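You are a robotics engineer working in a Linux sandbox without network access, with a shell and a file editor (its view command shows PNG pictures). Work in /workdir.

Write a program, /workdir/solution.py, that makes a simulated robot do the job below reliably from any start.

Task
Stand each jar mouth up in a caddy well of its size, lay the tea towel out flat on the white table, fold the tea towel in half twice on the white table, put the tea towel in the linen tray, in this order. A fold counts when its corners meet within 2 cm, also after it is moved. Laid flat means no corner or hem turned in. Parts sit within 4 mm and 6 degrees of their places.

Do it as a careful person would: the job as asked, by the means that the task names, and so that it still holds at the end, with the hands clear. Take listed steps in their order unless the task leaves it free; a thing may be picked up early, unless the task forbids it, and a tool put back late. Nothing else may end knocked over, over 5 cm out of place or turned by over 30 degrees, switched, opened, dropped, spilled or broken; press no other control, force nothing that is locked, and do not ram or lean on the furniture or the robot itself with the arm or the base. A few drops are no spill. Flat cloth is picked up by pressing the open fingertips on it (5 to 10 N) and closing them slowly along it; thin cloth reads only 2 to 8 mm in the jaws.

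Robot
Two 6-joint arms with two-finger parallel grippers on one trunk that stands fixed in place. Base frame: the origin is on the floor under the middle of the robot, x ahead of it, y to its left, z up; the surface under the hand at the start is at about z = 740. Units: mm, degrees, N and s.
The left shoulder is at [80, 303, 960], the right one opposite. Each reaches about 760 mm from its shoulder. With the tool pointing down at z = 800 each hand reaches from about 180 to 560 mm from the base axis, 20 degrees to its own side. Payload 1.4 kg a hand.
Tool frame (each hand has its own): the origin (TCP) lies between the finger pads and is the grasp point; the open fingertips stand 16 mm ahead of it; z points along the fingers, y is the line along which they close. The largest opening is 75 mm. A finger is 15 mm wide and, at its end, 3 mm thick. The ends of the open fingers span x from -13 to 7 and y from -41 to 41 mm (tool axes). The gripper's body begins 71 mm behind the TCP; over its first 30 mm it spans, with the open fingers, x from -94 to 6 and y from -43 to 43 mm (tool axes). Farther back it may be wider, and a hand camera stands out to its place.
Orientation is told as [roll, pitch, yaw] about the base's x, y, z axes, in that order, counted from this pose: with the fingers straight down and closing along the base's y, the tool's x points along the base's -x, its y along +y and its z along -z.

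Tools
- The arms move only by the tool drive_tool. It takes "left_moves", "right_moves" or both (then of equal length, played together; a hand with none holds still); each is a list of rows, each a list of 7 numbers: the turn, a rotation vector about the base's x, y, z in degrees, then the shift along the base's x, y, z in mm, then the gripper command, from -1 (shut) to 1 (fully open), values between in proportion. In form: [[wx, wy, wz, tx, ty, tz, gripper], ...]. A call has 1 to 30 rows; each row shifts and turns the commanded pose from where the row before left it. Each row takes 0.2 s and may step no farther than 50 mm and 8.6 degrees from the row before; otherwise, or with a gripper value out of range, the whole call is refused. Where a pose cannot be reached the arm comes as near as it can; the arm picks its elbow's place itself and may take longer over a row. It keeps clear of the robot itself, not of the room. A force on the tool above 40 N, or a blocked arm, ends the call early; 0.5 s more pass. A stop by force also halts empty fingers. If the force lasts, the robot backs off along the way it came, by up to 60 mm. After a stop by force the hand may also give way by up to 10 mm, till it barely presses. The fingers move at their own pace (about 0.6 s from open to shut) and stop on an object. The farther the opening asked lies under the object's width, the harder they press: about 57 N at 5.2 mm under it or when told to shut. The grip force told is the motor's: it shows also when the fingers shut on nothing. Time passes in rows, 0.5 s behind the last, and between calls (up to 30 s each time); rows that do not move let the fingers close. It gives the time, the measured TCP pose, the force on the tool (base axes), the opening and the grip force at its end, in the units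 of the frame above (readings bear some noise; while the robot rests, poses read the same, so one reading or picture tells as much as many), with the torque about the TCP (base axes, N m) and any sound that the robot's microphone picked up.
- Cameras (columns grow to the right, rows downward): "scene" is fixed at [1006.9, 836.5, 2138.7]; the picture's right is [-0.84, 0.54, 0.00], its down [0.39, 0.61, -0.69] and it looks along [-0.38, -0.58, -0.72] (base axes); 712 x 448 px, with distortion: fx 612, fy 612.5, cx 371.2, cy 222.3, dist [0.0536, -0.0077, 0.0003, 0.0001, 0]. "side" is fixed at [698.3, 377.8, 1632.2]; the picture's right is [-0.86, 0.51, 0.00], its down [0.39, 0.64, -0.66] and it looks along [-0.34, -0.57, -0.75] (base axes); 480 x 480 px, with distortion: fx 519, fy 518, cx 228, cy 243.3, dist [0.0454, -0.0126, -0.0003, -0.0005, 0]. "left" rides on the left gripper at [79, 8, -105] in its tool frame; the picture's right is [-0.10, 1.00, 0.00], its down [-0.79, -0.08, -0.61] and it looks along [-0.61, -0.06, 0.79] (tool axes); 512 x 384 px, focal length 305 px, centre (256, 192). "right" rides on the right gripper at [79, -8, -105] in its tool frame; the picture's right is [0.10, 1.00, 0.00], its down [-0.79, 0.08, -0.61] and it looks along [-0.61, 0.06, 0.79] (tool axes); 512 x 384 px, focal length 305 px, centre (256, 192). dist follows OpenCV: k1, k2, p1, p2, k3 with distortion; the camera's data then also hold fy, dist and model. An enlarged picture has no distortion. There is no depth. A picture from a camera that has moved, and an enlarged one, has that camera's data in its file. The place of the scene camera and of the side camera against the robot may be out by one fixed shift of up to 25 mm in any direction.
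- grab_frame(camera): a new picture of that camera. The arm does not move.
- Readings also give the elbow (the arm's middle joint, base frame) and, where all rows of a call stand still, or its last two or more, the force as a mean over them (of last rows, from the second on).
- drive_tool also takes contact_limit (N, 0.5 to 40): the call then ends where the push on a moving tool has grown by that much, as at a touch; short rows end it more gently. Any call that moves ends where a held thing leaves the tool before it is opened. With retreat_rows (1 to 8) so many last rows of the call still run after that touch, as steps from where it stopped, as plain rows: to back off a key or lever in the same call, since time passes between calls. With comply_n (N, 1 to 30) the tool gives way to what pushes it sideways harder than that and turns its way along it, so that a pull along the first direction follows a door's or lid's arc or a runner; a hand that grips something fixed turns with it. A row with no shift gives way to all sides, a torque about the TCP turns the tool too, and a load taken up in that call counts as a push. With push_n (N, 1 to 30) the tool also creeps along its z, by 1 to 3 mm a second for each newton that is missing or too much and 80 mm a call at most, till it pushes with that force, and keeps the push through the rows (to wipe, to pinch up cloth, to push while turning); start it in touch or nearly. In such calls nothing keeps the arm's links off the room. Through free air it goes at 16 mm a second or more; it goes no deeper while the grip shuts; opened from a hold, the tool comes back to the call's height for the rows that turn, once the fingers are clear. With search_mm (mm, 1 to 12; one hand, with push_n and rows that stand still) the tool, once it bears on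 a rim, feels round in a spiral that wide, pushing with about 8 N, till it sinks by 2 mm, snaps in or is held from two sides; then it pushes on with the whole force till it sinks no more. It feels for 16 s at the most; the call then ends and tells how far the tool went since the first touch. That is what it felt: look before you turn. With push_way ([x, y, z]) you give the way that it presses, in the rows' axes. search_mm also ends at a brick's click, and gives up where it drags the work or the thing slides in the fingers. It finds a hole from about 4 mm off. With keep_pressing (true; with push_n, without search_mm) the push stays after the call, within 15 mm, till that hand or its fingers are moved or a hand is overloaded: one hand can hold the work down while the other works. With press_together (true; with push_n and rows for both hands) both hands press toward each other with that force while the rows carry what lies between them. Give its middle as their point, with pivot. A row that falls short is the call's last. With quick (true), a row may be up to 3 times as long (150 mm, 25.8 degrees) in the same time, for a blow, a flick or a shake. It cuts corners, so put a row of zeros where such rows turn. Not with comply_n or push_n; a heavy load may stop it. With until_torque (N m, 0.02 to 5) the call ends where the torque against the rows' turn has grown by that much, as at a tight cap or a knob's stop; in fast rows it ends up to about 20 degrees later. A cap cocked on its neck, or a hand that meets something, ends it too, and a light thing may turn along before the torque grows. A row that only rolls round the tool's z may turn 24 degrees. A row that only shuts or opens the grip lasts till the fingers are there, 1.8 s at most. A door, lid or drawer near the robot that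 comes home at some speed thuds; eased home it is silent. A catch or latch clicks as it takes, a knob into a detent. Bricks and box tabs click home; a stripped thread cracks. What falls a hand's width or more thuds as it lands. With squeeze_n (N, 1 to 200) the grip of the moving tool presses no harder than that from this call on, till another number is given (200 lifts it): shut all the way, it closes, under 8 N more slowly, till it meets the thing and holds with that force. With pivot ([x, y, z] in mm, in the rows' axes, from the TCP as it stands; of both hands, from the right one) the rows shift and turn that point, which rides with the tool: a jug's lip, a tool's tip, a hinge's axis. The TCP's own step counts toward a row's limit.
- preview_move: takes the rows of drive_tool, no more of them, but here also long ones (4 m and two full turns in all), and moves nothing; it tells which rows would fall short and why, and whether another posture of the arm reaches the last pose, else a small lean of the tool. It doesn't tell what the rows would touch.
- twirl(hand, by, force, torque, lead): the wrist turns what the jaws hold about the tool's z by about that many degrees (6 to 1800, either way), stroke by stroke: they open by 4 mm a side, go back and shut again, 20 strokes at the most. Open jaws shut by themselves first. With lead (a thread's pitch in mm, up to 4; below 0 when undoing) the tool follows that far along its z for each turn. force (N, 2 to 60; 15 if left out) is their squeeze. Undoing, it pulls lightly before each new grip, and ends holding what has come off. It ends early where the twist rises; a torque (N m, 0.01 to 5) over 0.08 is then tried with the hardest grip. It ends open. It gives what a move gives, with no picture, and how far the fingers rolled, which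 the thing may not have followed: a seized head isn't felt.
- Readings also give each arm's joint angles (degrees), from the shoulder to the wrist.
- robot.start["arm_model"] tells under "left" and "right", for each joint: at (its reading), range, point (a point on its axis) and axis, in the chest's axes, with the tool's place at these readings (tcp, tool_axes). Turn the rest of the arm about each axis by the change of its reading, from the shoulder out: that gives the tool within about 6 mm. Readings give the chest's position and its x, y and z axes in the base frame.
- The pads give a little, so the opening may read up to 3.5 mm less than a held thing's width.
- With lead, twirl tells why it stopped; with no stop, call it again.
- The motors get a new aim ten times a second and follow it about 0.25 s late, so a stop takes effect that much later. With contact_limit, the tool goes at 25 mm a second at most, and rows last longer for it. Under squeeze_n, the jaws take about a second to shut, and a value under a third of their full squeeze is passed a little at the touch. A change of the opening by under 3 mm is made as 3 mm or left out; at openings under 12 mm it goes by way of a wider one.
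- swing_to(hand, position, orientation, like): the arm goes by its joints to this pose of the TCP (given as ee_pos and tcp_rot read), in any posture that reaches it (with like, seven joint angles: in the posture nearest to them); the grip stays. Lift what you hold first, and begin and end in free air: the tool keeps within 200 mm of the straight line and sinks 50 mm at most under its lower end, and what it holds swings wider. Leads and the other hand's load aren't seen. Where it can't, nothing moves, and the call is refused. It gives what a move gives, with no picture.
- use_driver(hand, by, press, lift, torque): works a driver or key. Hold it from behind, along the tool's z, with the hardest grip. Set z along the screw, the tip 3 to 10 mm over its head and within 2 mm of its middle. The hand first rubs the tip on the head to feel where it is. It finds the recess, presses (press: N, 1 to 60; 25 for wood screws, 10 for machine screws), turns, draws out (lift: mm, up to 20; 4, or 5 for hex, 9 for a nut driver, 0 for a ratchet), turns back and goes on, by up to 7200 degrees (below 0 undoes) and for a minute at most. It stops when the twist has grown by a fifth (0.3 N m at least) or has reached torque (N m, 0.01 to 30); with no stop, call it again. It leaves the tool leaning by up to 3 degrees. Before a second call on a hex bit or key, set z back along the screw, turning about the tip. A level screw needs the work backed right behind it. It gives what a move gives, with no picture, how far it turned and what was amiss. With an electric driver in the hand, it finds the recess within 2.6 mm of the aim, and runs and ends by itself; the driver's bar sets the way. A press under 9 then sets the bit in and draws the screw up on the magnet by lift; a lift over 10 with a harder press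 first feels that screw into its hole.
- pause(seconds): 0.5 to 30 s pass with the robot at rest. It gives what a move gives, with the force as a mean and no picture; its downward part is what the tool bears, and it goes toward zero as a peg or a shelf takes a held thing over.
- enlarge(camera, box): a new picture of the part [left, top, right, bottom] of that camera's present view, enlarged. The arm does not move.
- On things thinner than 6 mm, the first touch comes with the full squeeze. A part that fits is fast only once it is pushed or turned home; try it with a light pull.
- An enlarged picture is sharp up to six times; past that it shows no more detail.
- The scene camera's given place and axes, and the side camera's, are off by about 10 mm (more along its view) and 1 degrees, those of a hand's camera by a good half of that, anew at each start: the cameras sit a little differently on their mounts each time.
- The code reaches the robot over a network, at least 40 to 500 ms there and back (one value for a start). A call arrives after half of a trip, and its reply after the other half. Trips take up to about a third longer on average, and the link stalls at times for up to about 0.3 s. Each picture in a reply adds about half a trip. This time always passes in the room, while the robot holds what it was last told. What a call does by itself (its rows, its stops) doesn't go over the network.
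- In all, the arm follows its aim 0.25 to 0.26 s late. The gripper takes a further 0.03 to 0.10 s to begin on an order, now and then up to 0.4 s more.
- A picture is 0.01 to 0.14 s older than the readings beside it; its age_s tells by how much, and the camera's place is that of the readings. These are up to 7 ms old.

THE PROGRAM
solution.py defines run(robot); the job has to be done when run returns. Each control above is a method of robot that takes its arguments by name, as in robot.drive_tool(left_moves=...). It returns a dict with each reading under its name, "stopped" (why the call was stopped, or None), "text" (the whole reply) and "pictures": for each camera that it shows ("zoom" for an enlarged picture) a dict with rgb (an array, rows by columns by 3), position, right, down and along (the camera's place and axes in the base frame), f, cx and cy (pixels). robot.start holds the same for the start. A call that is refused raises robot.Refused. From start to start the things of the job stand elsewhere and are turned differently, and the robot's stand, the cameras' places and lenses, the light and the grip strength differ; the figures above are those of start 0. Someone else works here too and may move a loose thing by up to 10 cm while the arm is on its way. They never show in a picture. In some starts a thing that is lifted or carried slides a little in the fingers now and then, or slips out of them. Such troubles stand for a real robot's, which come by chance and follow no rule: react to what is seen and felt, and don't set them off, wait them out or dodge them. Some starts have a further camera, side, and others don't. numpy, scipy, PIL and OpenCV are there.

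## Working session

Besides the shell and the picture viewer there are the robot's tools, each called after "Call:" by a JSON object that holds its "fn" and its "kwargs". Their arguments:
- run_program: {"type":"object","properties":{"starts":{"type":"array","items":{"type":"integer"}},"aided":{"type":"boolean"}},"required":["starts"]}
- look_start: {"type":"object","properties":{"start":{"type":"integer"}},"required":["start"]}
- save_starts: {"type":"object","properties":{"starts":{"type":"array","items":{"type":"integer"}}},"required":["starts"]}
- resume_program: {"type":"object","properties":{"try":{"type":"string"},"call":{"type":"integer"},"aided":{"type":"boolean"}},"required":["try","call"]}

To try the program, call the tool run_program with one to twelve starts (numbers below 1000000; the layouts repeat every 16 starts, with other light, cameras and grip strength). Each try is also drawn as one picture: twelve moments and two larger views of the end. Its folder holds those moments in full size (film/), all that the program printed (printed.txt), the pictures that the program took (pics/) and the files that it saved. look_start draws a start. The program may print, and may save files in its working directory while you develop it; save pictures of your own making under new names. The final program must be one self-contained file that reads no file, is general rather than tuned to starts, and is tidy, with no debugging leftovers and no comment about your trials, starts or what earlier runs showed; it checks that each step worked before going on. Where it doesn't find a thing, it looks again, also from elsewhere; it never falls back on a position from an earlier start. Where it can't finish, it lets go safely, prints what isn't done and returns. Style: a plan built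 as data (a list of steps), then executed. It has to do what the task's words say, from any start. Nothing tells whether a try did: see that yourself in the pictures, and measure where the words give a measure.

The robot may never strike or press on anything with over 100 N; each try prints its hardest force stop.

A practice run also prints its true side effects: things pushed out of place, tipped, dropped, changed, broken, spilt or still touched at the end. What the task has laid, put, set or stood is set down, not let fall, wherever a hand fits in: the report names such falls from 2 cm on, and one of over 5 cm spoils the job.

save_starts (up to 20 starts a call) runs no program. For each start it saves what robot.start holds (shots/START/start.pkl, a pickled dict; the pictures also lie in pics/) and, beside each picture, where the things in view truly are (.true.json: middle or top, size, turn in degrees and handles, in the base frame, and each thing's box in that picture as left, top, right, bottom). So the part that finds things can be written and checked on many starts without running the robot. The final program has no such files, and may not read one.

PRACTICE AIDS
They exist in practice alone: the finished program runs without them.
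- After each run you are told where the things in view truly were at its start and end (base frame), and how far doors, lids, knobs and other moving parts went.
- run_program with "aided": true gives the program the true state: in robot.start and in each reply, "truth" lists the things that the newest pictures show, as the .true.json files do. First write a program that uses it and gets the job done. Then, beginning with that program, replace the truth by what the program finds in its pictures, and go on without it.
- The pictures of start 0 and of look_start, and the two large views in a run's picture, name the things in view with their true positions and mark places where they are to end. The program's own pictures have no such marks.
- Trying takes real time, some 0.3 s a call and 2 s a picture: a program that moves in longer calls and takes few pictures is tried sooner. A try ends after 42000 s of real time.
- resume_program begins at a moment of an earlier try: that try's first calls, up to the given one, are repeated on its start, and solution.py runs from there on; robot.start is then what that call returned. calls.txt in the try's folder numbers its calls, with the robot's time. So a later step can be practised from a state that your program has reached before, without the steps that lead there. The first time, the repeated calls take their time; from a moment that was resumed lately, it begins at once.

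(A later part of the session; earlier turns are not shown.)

View /workdir/view/a.png

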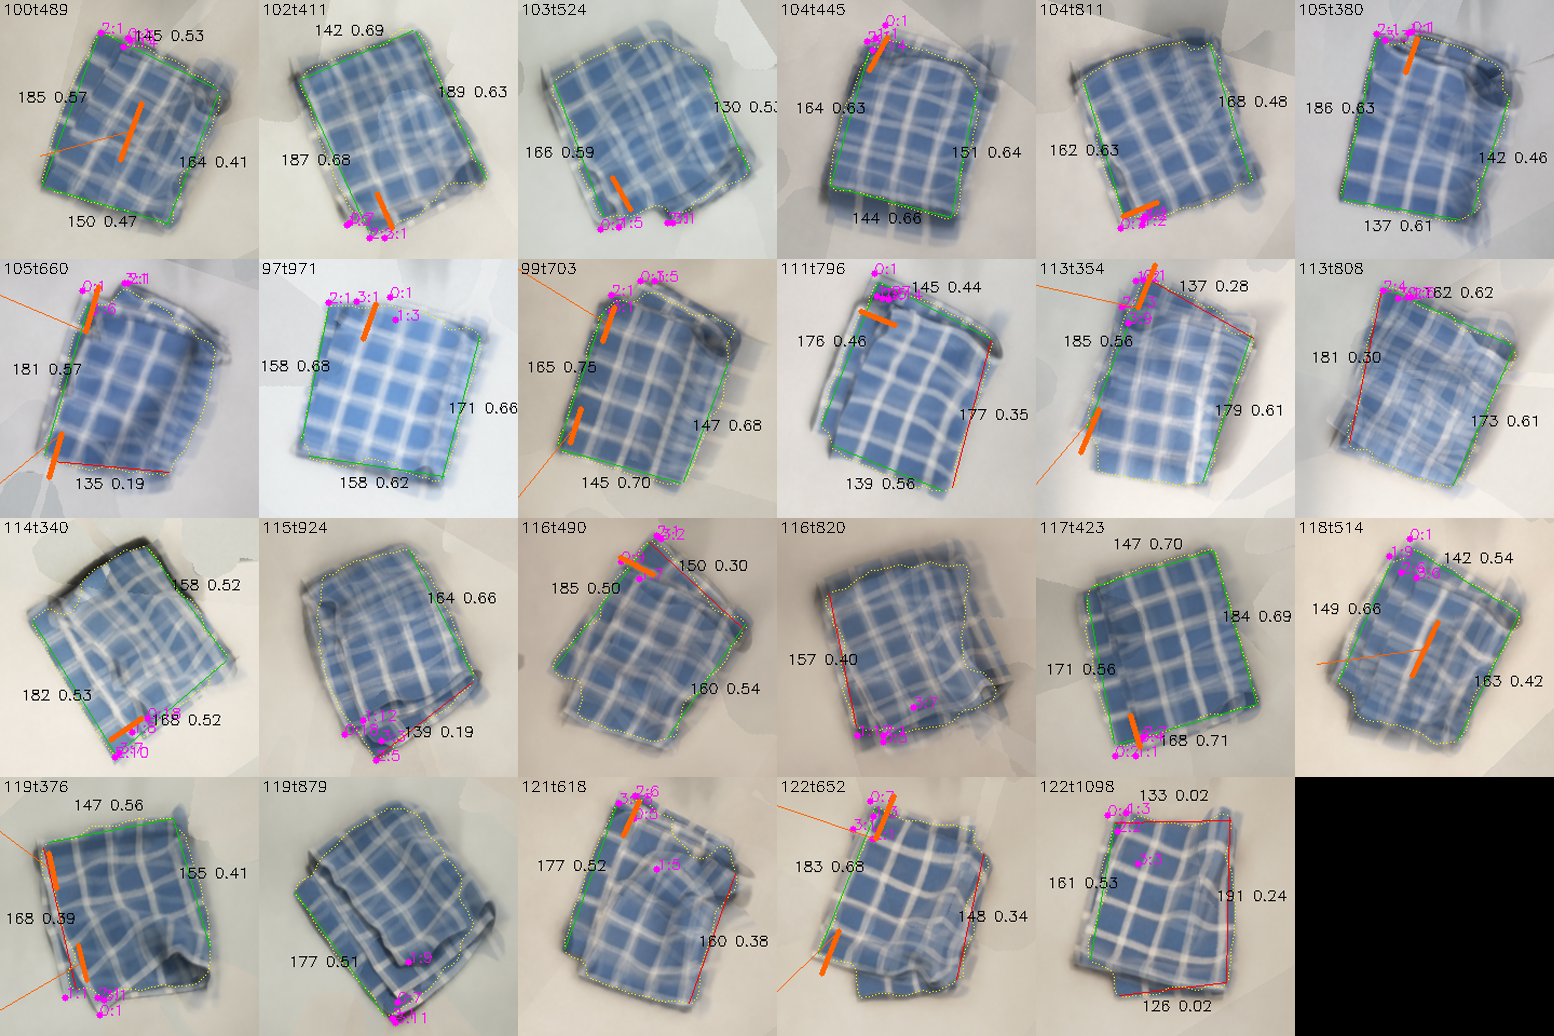

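```bash
cd /workdir; cat > dev/t111.py <<'E'
import sys,pickle,numpy as np
sys.path.insert(0,'/workdir/dev')
import sol
from sol import *
exec(open('/workdir/dev/jr.py').read())
Q=pickle.load(open('/tmp/q.pk','rb'))
class R: pass
for q in Q:
    st,known=pickle.load(open(f"{q['dir']}/{q['tag']}.pk",'rb')); r=R(); r.known=known; f=truth_map(st,r)
    if q['name'] in('118t725',): print(known['tea towel'])
    t=np.array([f(c+[0,0,740]) for c in q['true']]); C=q['corners']; k=norm(C-t.mean(0)).argmin()
    sides=np.roll(C,-1,0)-C; S=(sides-np.roll(sides,2,0))/2
    h=np.array([unit(S[k]),-unit(S[k-1])]); L=np.array([norm(S[k]),norm(S[k-1])])
    if q['n']==0: swap=h[1,0]>h[0,0]
    else: swap=L[1]<L[0]
    if swap: h=h[::-1]
    P=Patch(C[k],h,h.sum(0)); pts=P.own(q['points']); tt=P.own(t)
    a=np.median([pts[abs(pts[:,1]-y)<2,0].max() for y in range(60,140,5)]); b=np.median([pts[abs(pts[:,0]-x)<2,1].max() for x in range(40,90,5)])
    print('%-9s %d extent %3.0f %3.0f | top to far side %3.0f %3.0f | second %3.0f %3.0f |'%(q['name'],q['n'],a,b,*([a,b]-tt[3]),*([a,b]-tt[2])),tt.round().astype(int).tolist())
E
python3 dev/t111.py
```

```text
100t489   0 extent 166 190 | top to far side 125 182 | second 155 187 | [[42, -3], [46, -1], [11, 3], [41, 8]]
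100t515   1 extent 164 193 | top to far side 165 165 | second 164 187 | [[34, 0], [37, 1], [0, 6], [-1, 28]]
100t533   2 extent 164 197 | top to far side 165 167 | second 164 189 | [[34, 2], [36, 3], [0, 8], [-1, 29]]
100t561   3 extent 165 193 | top to far side 166 174 | second 184 185 | [[22, 1], [25, 2], [-19, 7], [-1, 18]]
100t578   4 extent 161 193 | top to far side 174 176 | second 185 184 | [[16, 3], [19, 3], [-24, 9], [-13, 18]]
100t595   5 extent 167 194 | top to far side 173 180 | second 178 189 | [[30, 1], [33, 1], [-11, 5], [-6, 14]]
102t411   0 extent 155 206 | top to far side 167 187 | second 171 188 | [[16, -15], [1, -7], [-16, 18], [-12, 19]]
102t434   1 extent 150 187 | top to far side 165 196 | second 169 192 | [[14, -30], [0, -23], [-19, -5], [-15, -9]]
102t451   2 extent 155 195 | top to far side 168 199 | second 172 192 | [[18, -23], [3, -15], [-17, 3], [-13, -4]]
102t474   3 extent 153 191 | top to far side 163 200 | second 169 185 | [[15, -16], [1, -10], [-16, 6], [-10, -9]]
102t499   4 extent 150 190 | top to far side 166 197 | second 171 182 | [[10, -17], [-5, -9], [-21, 7], [-16, -7]]
102t523   5 extent 144 195 | top to far side 171 208 | second 189 186 | [[-16, -18], [-34, -9], [-45, 9], [-26, -13]]
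102t542   6 extent 139 192 | top to far side 170 206 | second 181 188 | [[-14, -23], [-32, -13], [-42, 4], [-31, -14]]
103t524   0 extent 179 188 | top to far side 190 203 | second 169 209 | [[69, -36], [64, -34], [10, -21], [-11, -16]]
103t543   1 extent 181 182 | top to far side 194 196 | second 173 203 | [[65, -36], [60, -33], [8, -20], [-13, -14]]
103t564   2 extent 183 180 | top to far side 196 194 | second 175 203 | [[65, -41], [60, -38], [8, -22], [-14, -14]]
103t583   3 extent 184 182 | top to far side 197 195 | second 177 204 | [[70, -40], [63, -37], [7, -22], [-13, -13]]
103t608   4 extent 176 191 | top to far side 203 192 | second 195 201 | [[54, -34], [48, -28], [-19, -10], [-27, -1]]
103t628   5 extent 172 195 | top to far side 200 195 | second 191 205 | [[53, -31], [47, -26], [-19, -10], [-28, 0]]
104t445   0 extent 140 180 | top to far side 133 155 | second 142 163 | [[16, -6], [7, 12], [-2, 18], [7, 26]]
104t464   1 extent 153 178 | top to far side 140 161 | second 148 171 | [[20, -9], [13, 5], [4, 7], [13, 17]]
104t485   2 extent 152 177 | top to far side 140 159 | second 148 166 | [[20, -6], [12, 9], [3, 12], [12, 19]]
104t504   3 extent 145 166 | top to far side 131 159 | second 140 166 | [[23, -12], [15, 0], [5, 0], [14, 7]]
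104t811   0 extent 154 189 | top to far side 142 201 | second 168 196 | [[16, -3], [15, -5], [-14, -7], [12, -12]]
104t831   1 extent 156 192 | top to far side 164 203 | second 176 192 | [[9, 7], [8, 4], [-20, 0], [-8, -10]]
104t852   2 extent 154 192 | top to far side 169 198 | second 173 192 | [[11, 8], [9, 5], [-19, 0], [-16, -6]]
105t380   0 extent 169 208 | top to far side 166 197 | second 177 200 | [[30, -7], [27, -5], [-8, 7], [4, 11]]
105t400   1 extent 166 193 | top to far side 167 206 | second 177 206 | [[26, -23], [23, -22], [-11, -13], [0, -13]]
105t660   0 extent 167 221 | top to far side 162 177 | second 180 198 | [[34, -4], [31, -3], [-13, 24], [6, 45]]
97t971    0 extent 181 185 | top to far side 140 182 | second 172 177 | [[76, -9], [88, 16], [9, 8], [40, 3]]
97t989    1 extent 180 183 | top to far side 175 145 | second 174 175 | [[-12, 73], [13, 87], [6, 8], [5, 38]]
99t703    0 extent 160 205 | top to far side 146 180 | second 140 163 | [[59, -5], [43, -2], [21, 41], [15, 24]]
111t796   0 extent 161 202 | top to far side 137 188 | second 144 187 | [[-2, -7], [9, 16], [17, 15], [24, 14]]
111t813   1 extent 155 203 | top to far side 152 186 | second 151 186 | [[-9, -3], [-7, 9], [4, 17], [3, 17]]
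113t354   0 extent 144 229 | top to far side 139 167 | second 151 181 | [[5, 9], [-2, 13], [-7, 47], [6, 62]]
113t808   0 extent 162 188 | top to far side 123 187 | second 120 188 | [[28, 7], [9, 7], [42, 0], [39, 2]]
114t340   0 extent 174 171 | top to far side 119 160 | second 143 160 | [[4, 2], [-2, 2], [31, 10], [55, 11]]
114t357   1 extent 171 185 | top to far side 123 175 | second 152 172 | [[6, 2], [-1, 2], [19, 12], [49, 10]]
115t924   0 extent 161 216 | top to far side 142 177 | second 168 178 | [[14, -8], [29, 8], [-8, 38], [18, 40]]
116t490   0 extent 152 202 | top to far side 133 158 | second 163 159 | [[6, -7], [12, -8], [-11, 43], [19, 44]]
116t509   1 extent 149 220 | top to far side 134 169 | second 164 172 | [[3, -1], [9, -2], [-15, 47], [15, 51]]
116t526   2 extent 148 209 | top to far side 150 153 | second 167 163 | [[-2, -4], [5, -6], [-19, 46], [-2, 55]]
116t545   3 extent 145 216 | top to far side 151 169 | second 162 182 | [[3, -10], [10, -11], [-17, 34], [-6, 47]]
116t820   0 extent 145 182 | top to far side 143 182 | second 114 195 | [[33, -6], [73, 20], [31, -13], [2, 0]]
117t423   0 extent 172 186 | top to far side 121 174 | second 126 177 | [[39, -7], [15, 0], [46, 9], [51, 12]]
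117t440   1 extent 177 185 | top to far side 125 178 | second 133 177 | [[36, -3], [12, 3], [44, 7], [52, 7]]
117t460   2 extent 180 189 | top to far side 118 179 | second 126 179 | [[44, 3], [21, 10], [54, 10], [62, 11]]
118t514   0 extent 163 202 | top to far side 110 163 | second 129 161 | [[28, 1], [14, 29], [34, 41], [53, 39]]
118t540   1 extent 149 222 | top to far side 151 162 | second 151 169 | [[3, 9], [-13, 37], [-2, 53], [-2, 60]]
118t558   2 extent 153 215 | top to far side 155 164 | second 155 171 | [[4, 0], [-12, 29], [-3, 43], [-2, 51]]
118t584   3 extent 145 213 | top to far side 153 164 | second 160 163 | [[-20, 12], [-24, 38], [-15, 50], [-8, 50]]
118t605   4 extent 145 203 | top to far side 155 169 | second 160 166 | [[-25, 6], [-24, 25], [-15, 36], [-10, 33]]
118t624   5 extent 147 208 | top to far side 158 175 | second 157 175 | [[-19, 7], [-19, 24], [-10, 34], [-11, 34]]
118t644   6 extent 142 193 | top to far side 155 180 | second 153 178 | [[-24, 0], [-21, 6], [-11, 15], [-14, 13]]
118t665   7 extent 141 191 | top to far side 154 179 | second 150 178 | [[-19, -2], [-16, 3], [-9, 13], [-13, 12]]
118t687   8 extent 148 190 | top to far side 154 180 | second 150 177 | [[-14, -5], [-12, 5], [-3, 12], [-7, 10]]
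118t707   9 extent 146 193 | top to far side 157 184 | second 152 183 | [[-17, 0], [-16, -1], [-7, 10], [-12, 9]]
{'name': 'tea towel', 'centre': [366.0, -399.0, 751.0], 'corners': [[272.0, -326.0, 756.0], [271.0, -482.0, 750.0], [463.0, -458.0, 749.0], [442.0, -308.0, 761.0]], 'top_z': 780.0, 'own_corners': [[273.0, -326.0, 745.0], [272.0, -326.0, 756.0], [282.0, -334.0, 752.0], [281.0, -329.0, 754.0]], 'lies_open': 0.27}
118t725   10 extent 139 192 | top to far side 158 182 | second 153 181 | [[-21, 1], [-21, 0], [-13, 11], [-18, 9]]
119t376   0 extent 165 188 | top to far side 154 225 | second 189 198 | [[20, -22], [13, -17], [-24, -10], [11, -37]]
119t879   0 extent 160 198 | top to far side 112 169 | second 149 195 | [[-3, -6], [-3, -13], [11, 4], [48, 29]]
121t618   0 extent 156 215 | top to far side  90 150 | second 135 189 | [[13, 3], [-3, 20], [21, 26], [66, 65]]
121t639   1 extent 157 206 | top to far side  90 150 | second 133 186 | [[11, 3], [-2, 20], [24, 20], [67, 57]]
121t658   2 extent 155 191 | top to far side  86 156 | second 130 192 | [[7, -12], [-1, 4], [25, -1], [69, 35]]
121t677   3 extent 154 188 | top to far side  86 158 | second 130 191 | [[5, -12], [-4, 2], [24, -3], [68, 30]]
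121t694   4 extent 161 183 | top to far side  94 153 | second 145 189 | [[8, -4], [-3, 2], [16, -6], [66, 30]]
121t723   5 extent 165 184 | top to far side  96 159 | second 142 197 | [[16, -11], [4, -2], [23, -13], [69, 25]]
121t742   6 extent 163 191 | top to far side  94 158 | second 139 192 | [[18, 0], [5, 11], [24, -1], [69, 34]]
121t770   7 extent 165 192 | top to far side 110 174 | second 156 200 | [[0, -8], [-11, 5], [10, -8], [56, 18]]
121t789   8 extent 150 195 | top to far side 118 173 | second 158 202 | [[-16, -5], [-23, 4], [-8, -7], [32, 21]]
122t652   0 extent 141 216 | top to far side 135 208 | second 127 190 | [[-6, 43], [19, 53], [14, 25], [6, 8]]
122t1098  0 extent 147 203 | top to far side 142 190 | second 122 191 | [[41, 72], [15, 32], [25, 11], [4, 13]]
```

```bash
cd /workdir; sed -n 75,139p src/50*; grep -n "class Grid" -A32 src/*.py | cut -d- -f3- | cut -c1-160; find . -name "*zoom*" | head -3; find . -name log.pk | head; du -sh runs; df -h . | tail -1
```

```text
        raise Trouble(f"the {arm.name} arm has no clear way")

    def park(self, *arms, showing=np.zeros((0, 3))):
        """Folds arms away, each where it hides least of some points from the fixed cameras."""
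        waiting = list(arms or self.arms)
        for number, arm in enumerate(waiting):
            postures = FOLDED + np.outer([55, 90, 125, 20], [arm.side * DEG, 0, 0, 0, 0, 0])
            centres, radii = arm.balls(postures, arm.width)
            cost = 0.03 * abs(postures - arm.joints).max(axis=1) + [0, 0.03, 0.06, 0.06]
            for camera in self.fixed if len(showing) else ():
                eye = camera.pose()[0]
                beside = norm(np.cross(centres[:, :, None] - eye, unit(showing - eye)))
                cost += (beside < radii[:, None] + 15).any(axis=1).mean(axis=1)
            try:
                self.visit(arm, postures[np.argsort(cost + 9 * (self.clearance(arm, postures) < 25))])
            except Trouble:
                if number:
                    raise
                waiting += [self.rig.other(arm), arm]

    def let_go(self, *arms):
        """Opens hands and lifts those that are low off whatever is under them."""
        for arm in arms or self.arms:
            if arm.opening < FULL_OPENING:
                self.rig.set_jaws({arm: min(max(arm.width + 18, 45), FULL_OPENING)})
            position, tool = arm.pose
            path = arm.inverse(np.linspace(position, at_height(position, SAFE_HEIGHT + 45), 12), tool)
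            path = path[np.minimum.accumulate(arm.slack(path)) > min(arm.slack(arm.joints), 0) - 2 * DEG]
            if position[2] < SAFE_HEIGHT + 35:
                self.rig.follow({arm: path}, speed=0.4)
            arm.opening = FULL_OPENING

    def look(self, camera, around=None):
        """A new view; with points `around`, enlarged to what holds them, or None if they are out of sight."""
        if around is not None:
            pixels = camera.pixels(around, camera.pose())
            low, high = (np.clip(edge, 0, camera.size).astype(int) for edge in (pixels.min(0), pixels.max(0)))
            if (high - low).min() < 12:
                return None
            if (camera.size / (high - low)).min() > 1.3:
                reply = self.rig.call("enlarge", camera=camera.name, box=[*low.tolist(), *high.tolist()])
                return View(camera, reply["pictures"]["zoom"], self.arms)
        return View(camera, self.rig.call("grab_frame", camera=camera.name)["pictures"][camera.name], self.arms)

    def watch(self, around):
        """Views of some points from the fixed cameras."""
        return [view for view in (self.look(camera, around) for camera in self.fixed) if view]

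    def viewpoints(self, arm, points, weights=1.0, margin=15):
        """Clear postures that show much of some points, and how steeply they show each (0: not at all)."""
        camera = self.cameras[arm.name]
        joints = self.random.uniform([-1.1, -0.9, 0.7, 0, -0.6, -1.75], [1.1, 1.2, 2.6, 1.45, 0.6, 1.75], (12000, 6))
        joints[:, 0] += bearing(points.mean(axis=0) - arm.base)
        joints = joints[arm.slack(joints) > 0]
        eyes, axes = arm.camera(joints)
        seen = camera.clear_of_fingers(points, (eyes, axes), margin)
        best = np.argsort(-(seen * weights).sum(axis=1), kind="stable")[:500]
        best = best[self.clearance(arm, joints[best]) > 28]
        sight = unit(eyes[best, None] - points)
        steepness = seen[best] * sight[..., 2]
        for z in (TRUNK_BOTTOM, TRUNK_TOP):
            crossing = points + sight * (z - points[:, 2:]) / np.maximum(sight[..., 2:], 1e-3)
            steepness *= (abs(crossing[..., :2] - TRUNK_MIDDLE) > TRUNK_HALF).any(axis=-1) | (eyes[best, 2:] < z)
        return joints[best], steepness

src/40_find.py:57:class Grid:
    """A level square of cells, onto which pictures are mapped as if seen from above."""

    def __init__(self, middle, half, cell):
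        self.cell, self.origin = cell, np.asarray(middle, float)[:2] - half
        self.points = self.origin + square(np.arange(0, 2 * half + cell / 2, cell))

    def map(self, view, image, z, outside=0.0):
        return sample(image, view.project(at_height(self.points, z)), outside)

    def shown(self, view, z):
        """Which cells a view shows at height z."""
        return (self.map(view, view.unhidden(), z) > 0.9) & (view.depth(at_height(self.points, z)) > 50)

    def merge(self, views, z, feature):
        """The mean of a feature of the mapped pictures; steep views count most."""
        total = weight = 0.0
        for view in views:
            scale = self.cell * view.focal / max(view.position[2] - z, 200)
            colours = self.map(view, blur(view.rgb, max(0.6, 0.25 * scale)), z)
            steepness = unit(view.position - at_height(self.points, z))[..., 2]
            share = np.float32(cv2.erode(np.uint8(self.shown(view, z)), disc(2)) * steepness)
            total, weight = total + share * feature(colours), weight + share
        return total / (weight + 0.2)

    def to_room(self, cells):
        return self.origin + self.cell * np.asarray(cells, float)

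    def to_cells(self, points):
        return (np.asarray(points)[..., :2] - self.origin) / self.cell


def best_rectangle(grid, evidence, half, allowed):
./runs/022_start4/log.pk
./runs/010_start5/log.pk
./runs/033_start1/log.pk
./runs/087_start34/log.pk
./runs/070_start1/log.pk
./runs/010_start7/log.pk
./runs/064_start1/log.pk
./runs/006_start11/log.pk
./runs/044_start1/log.pk
./runs/008_start7/log.pk
3.6G	runs
/dev/vda        252G  5.8G   76G   8% /
```

```bash
cd /workdir; find . -name log.pk -printf '%p %s\n' | sort | awk '{printf "%s:%d ", substr($1,8,length($1)-14), $2/1e6}'; echo; cat dev/replay.py | cut -c1-200; python3 - <<'E'
import pickle,cv2
for d in ('087_start34','089_start34','075_start1','090_start34'):
    try: f=open(f'/workdir/runs/{d}/log.pk','rb')
    except Exception as e: print(d,e); continue
    s=[]
    while 1:
        try: n,k,r=pickle.load(f)
        except Exception: break
        if n=='enlarge': s.append((k['camera'],k['box'],cv2.imdecode(r['pictures']['zoom']['rgb'],1).shape[:2],round(r['pictures']['zoom']['f']),round(r['pictures']['zoom']['position'][2])))
    print(d,[x for x in s if x[0] in('left','right')][:6])
E
```

```text
006_start0:13 006_start1:12 006_start10:13 006_start11:18 006_start13:13 006_start15:11 006_start2:12 006_start3:11 006_start4:11 006_start5:11 006_start6:11 006_start8:13 007_start12:19 007_start13:11 007_start14:11 007_start2:11 007_start7:16 007_start9:16 008_start11:27 008_start12:21 008_start13:15 008_start14:15 008_start2:18 008_start7:16 009_start0:17 009_start1:20 009_start10:19 009_start11:22 009_start15:24 009_start2:19 009_start3:18 009_start4:17 009_start5:4 009_start6:4 009_start8:19 009_start9:21 010_start0:28 010_start1:29 010_start11:34 010_start12:31 010_start2:29 010_start5:4 010_start6:4 010_start7:25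 010_start8:29 010_start9:30 011_start9:1 012_start9:4 013_start9:14 014_start9:14 015_start9:4 016_start9:5 017_start9:22 018_start9:22 019_start0:40 019_start5:25 019_start7:36 020_start4:3 021_start4:4 022_start4:2 023_start4:2 024_start4:4 025_start4:0 027_start1:7 028_start1:1 029_start1:4 030_start1:3 031_start1:1 032_start1:3 033_start1:3 034_start1:3 035_start1:3 036_start1:3 037_start1:3 038_start1:3 039_start1:3 040_start1:3 041_start1:0 042_start1:3 044_start1:3 045_start1:3 046_start1:3 047_start1:6 048_start1:4 049_start1:4 050_start1:3 051_start1:3 052_start1:3 053_start1:11 054_start1:10 055_start1:8 056_start1:6 057_start1:6 058_start1:6 059_start1:7 060_start1:6 061_start1:6 062_start1:6 063_start1:6 064_start1:6 065_start1:5 066_start1:6 067_start1:6 068_start1:6 069_start1:6 070_start1:6 071_start1:10 072_start1:10 073_start1:6 074_start1:8 075_start1:15 076_start32:33 076_start45:25 077_start34:10 078_start34:7 079_start34:2 080_start34:2 081_start34:4 082_start34:10 083_start34:10 084_start34:10 085_start34:12 086_start34:0 087_start34:2 088_start34:10 089_start34:25 090_start34:11 091_start50:10 091_start52:35 092_start73:28 095_start86:6 096_start86:4 097_start86:3 098_start86:17 099_start86:2 100_start86:8 101_start86:6 102_start86:6 103_start86:5 104_start86:5 105_start86:7 106_start86:7 107_start86:6 
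from lg import *
class Replay:
    class Refused(Exception): pass
    def __init__(s,run): s.L=load(run); s.start=s.L[0][2]; s.n=0
    def __getattr__(s,name):
        def call(**k):
            s.n+=1; n,kk,r=s.L[s.n]; assert n==name,(s.n,n,name); return r
        return call
087_start34 []
089_start34 [('left', [234, 0, 397, 147], (384, 512), 796, 1060), ('left', [35, 7, 196, 167], (384, 512), 731, 1197), ('left', [136, 59, 315, 239], (384, 512), 650, 1111), ('right', [100, 0, 340, 245], (384, 512), 478, 1000), ('left', [120, 43, 228, 159], (384, 512), 1009, 1321), ('right', [86, 33, 298, 245], (384, 512), 552, 1058)]
075_start1 []
090_start34 []
```

```bash
cd /workdir; cat > dev/t112.py <<'E'
import sys,pickle,numpy as np
sys.path.insert(0,'/workdir/dev')
from sol import *
Q=pickle.load(open('/tmp/q.pk','rb'))
top={'100t489':(36,8),'102t411':(0,27),'103t524':(22,-4),'104t445':(13,28),'104t811':(25,0),'105t380':(10,3),'97t971':(25,0),'99t703':(13,25),'111t796':(27,20),'111t813':(15,22),'113t354':(15,55),'113t808':(33,0),'114t340':(58,9),'114t357':(52,10),'115t924':(15,48),'116t490':(24,47),'116t509':(20,52),'116t526':(12,48),'116t820':(30,-10),'117t423':(42,12),'117t440':(43,2),'118t514':(42,40),'119t376':(35,-12),'119t879':(42,40),'122t1098':(20,0),'118t584':(18,31),'118t605':(16,23),'118t624':(9,22),'118t644':(6,12),'118t665':(4,13),'118t687':(4,10),'118t707':(3,9),'118t725':(2,8),'104t464':(12,21),'104t485':(11,24),'104t504':(13,16),'102t434':(4,11),'102t451':(4,17),'102t474':(0,1)}
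R=[]
for q in Q:
    if q['name'] not in top: continue
    t=q['true']+[0,0,740]; C=q['corners']; k=norm(C-t.mean(0)).argmin()
    sides=np.roll(C,-1,0)-C; S=(sides-np.roll(sides,2,0))/2
    h=np.array([unit(S[k]),-unit(S[k-1])]); L=np.array([norm(S[k]),norm(S[k-1])])
    if (h[1,0]>h[0,0] if q['n']<3 else L[1]<L[0]): h=h[::-1]; L=L[::-1]
    h[1]=left_of(h[0])*np.sign(left_of(h[0])@h[1])
    P=Patch(C[k],h,h.sum(0)); own=P.own(q['points']); tips=own[(own @ heading(np.arange(25, 66, 10) * DEG)[:, :2].T).argmin(axis=0)].min(0); own-=tips
    a=[own[own[:,1-i]<90,i].max() for i in (0,1)]; b=[np.percentile(own[own[:,1-i]<90,i],95) for i in (0,1)]; c=own.max(0); d=np.percentile(own,95,axis=0)
    r=np.array([L,a,b,c,d])-top[q['name']]; R.append(r); print('%-9s'%q['name'],r[:,0].round(),r[:,1].round())
R=np.array(R); print(R.mean(0).T.round(),R.std(0).T.round(1))
E
python3 dev/t112.py
```

```text
100t489   [127. 126. 115. 126. 113.] [174. 182. 170. 182. 168.]
102t411   [154. 155. 144. 158. 145.] [170. 177. 164. 177. 163.]
102t434   [145. 146. 135. 147. 136.] [169. 173. 161. 173. 159.]
102t451   [151. 156. 144. 156. 143.] [173. 180. 168. 180. 167.]
102t474   [152. 156. 145. 156. 146.] [187. 195. 182. 195. 181.]
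103t524   [151. 162. 145. 162. 141.] [189. 193. 176. 193. 173.]
104t445   [133. 134. 119. 141. 124.] [151. 154. 141. 154. 141.]
104t464   [142. 141. 129. 141. 128.] [158. 156. 145. 157. 146.]
104t485   [144. 145. 133. 157. 138.] [150. 145. 133. 145. 133.]
104t504   [138. 137. 125. 142. 128.] [157. 151. 138. 161. 142.]
104t811   [130. 132. 120. 134. 122.] [187. 182. 169. 182. 168.]
105t380   [151. 161. 147. 161. 145.] [196. 192. 179. 192. 176.]
97t971    [152. 159. 146. 159. 142.] [182. 183. 168. 183. 167.]
99t703    [144. 152. 137. 153. 137.] [177. 183. 172. 183. 170.]
111t796   [136. 134. 121. 149. 127.] [180. 180. 165. 180. 167.]
111t813   [146. 146. 132. 162. 140.] [176. 183. 165. 183. 167.]
113t354   [133. 133. 122. 134. 122.] [158. 173. 154. 173. 151.]
113t808   [120. 140. 128. 140. 129.] [186. 189. 174. 190. 176.]
114t340   [112. 125. 110. 125. 112.] [172. 174. 154. 174. 158.]
114t357   [116. 125. 109. 129. 113.] [177. 181. 164. 181. 166.]
115t924   [136. 137. 124. 141. 128.] [152. 168. 149. 168. 148.]
116t490   [130. 139. 126. 154. 130.] [139. 158. 131. 158. 131.]
116t509   [137. 133. 122. 148. 126.] [141. 166. 142. 166. 140.]
116t526   [143. 152. 137. 174. 148.] [140. 163. 135. 163. 136.]
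116t820   [123. 140. 118. 140. 118.] [191. 189. 174. 189. 174.]
117t423   [129. 135. 125. 139. 126.] [175. 175. 160. 176. 162.]
117t440   [132. 140. 127. 143. 130.] [183. 183. 166. 183. 169.]
118t514   [118. 122. 111. 122. 110.] [149. 163. 145. 163. 144.]
118t584   [125. 131. 120. 134. 123.] [167. 182. 159. 182. 158.]
118t605   [128. 129. 119. 130. 119.] [166. 180. 164. 180. 162.]
118t624   [134. 134. 124. 136. 125.] [175. 191. 171. 191. 170.]
118t644   [135. 125. 116. 125. 112.] [179. 196. 178. 196. 176.]
118t665   [135. 119. 110. 119. 105.] [176. 189. 175. 189. 174.]
118t687   [136. 142. 134. 142. 129.] [178. 183. 168. 183. 167.]
118t707   [136. 147. 135. 147. 129.] [181. 187. 172. 187. 170.]
118t725   [135. 131. 122. 131. 118.] [181. 188. 173. 188. 172.]
119t376   [129. 137. 125. 137. 122.] [204. 211. 197. 211. 197.]
119t879   [119. 134. 113. 140. 123.] [151. 148. 134. 149. 135.]
122t1098  [134. 116. 108. 117. 106.] [196. 203. 188. 203. 187.]
[[135. 139. 126. 142. 127.]
 [172. 178. 162. 179. 162.]] [[10.7 11.5 11.2 13.1 11.4]
 [16.1 14.8 15.9 14.3 15.4]]
```

```bash
cd /workdir; cat > dev/t113.py <<'E'
import re,glob,sys,cv2,pickle,numpy as np
sys.path.insert(0,'/workdir/dev')
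from sol import *
exec(re.search(r"^top=.*$",open('/workdir/dev/t112.py').read(),re.M)[0])
# pale hems: x = the hem at the left is pale, y = the hem at the top is pale
pales={'100':'y','102':'xy','103':'x','104a':'y','104b':'x','105':'y','97':'x','99':'y','111':'x','113a':'y','113b':'x','114':'x','115':'x','116a':'x','116b':'xy','117':'xy','118':'y','119a':'xy','119b':'x','122':'xy'}
class V:
    def __init__(s,t):
        t=t.astype(int); bad=((t[...,2]>200)&(t[...,1]<60))|((t[...,0]<40)&(t[...,1]>230)); s.rgb=cv2.inpaint(np.uint8(t),np.uint8(bad),2,cv2.INPAINT_TELEA)[...,::-1].copy()
    def project(s,p): return (p[...,:2]+30)*1.5
    def unhidden(s): return np.ones(s.rgb.shape[:2],np.float32)
tiles={}
for d in sorted(glob.glob('/workdir/runs/10[89]_*')):
    im=cv2.imread(d+'/corners.png') if glob.glob(d+'/corners.png') else None; k=0; tag=''
    for l in open(d+'/out.txt'):
        b=l.split('] ',1)[-1]
        if b.startswith('see_towel') and 'TROUBLE' not in b: tag=d.split('start')[1]+re.search(r't\d+',b[9:])[0]
        if b.startswith(('ledges','single_layer')) and 'TROUBLE' not in b:
            if tag in top and b.startswith('ledges'): tiles[tag]=im[k//10*151:k//10*151+151,k%10*151:k%10*151+151]
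            k+=1
pickle.dump(tiles,open('/tmp/tiles.pk','wb'))
H=np.eye(3)[:2]; T=[]
for n,t in tiles.items():
    v=V(t); fits=[Patch(np.array([*top[n],0.]),H,np.array([*s,0.]),(20,20),19).fitted(v,6) for s in ((-1,-1),(-1,1),(1,-1),(1,1))]
    p,m=max(fits,key=lambda f:f[1]); im=cv2.resize(v.rgb[...,::-1],None,fx=1.28,fy=1.28); P=lambda q:tuple((v.project(q)*1.28).round().astype(int).tolist())
    row=[]
    for o,col in (((0,0),(0,0,255)),((-1,0),(0,255,0)),((0,-1),(0,255,0)),((-1,-1),(0,255,0))):
        c=p.shifted(np.array(o)*CHECK)
        if c.corner[:2].min()<-14: continue
        c,mm=c.fitted(v,6); row.append('%s %.2f'%(o,mm))
        for h in c.hems: cv2.line(im,P(c.corner),P(c.corner+25*h),col,1)
        cv2.putText(im,'%.2f'%mm,P(c.corner+[3,12,0]),0,.4,col,1)
    cv2.putText(im,n,(2,30),0,.45,(0,0,0),1); T.append(im)
T+=[0*T[0]]*(-len(T)%8); cv2.imwrite('/workdir/view/a.png',np.vstack([np.hstack(T[i:i+8]) for i in range(0,len(T),8)]))
E
python3 dev/t113.py
```

```text
(no output)
```

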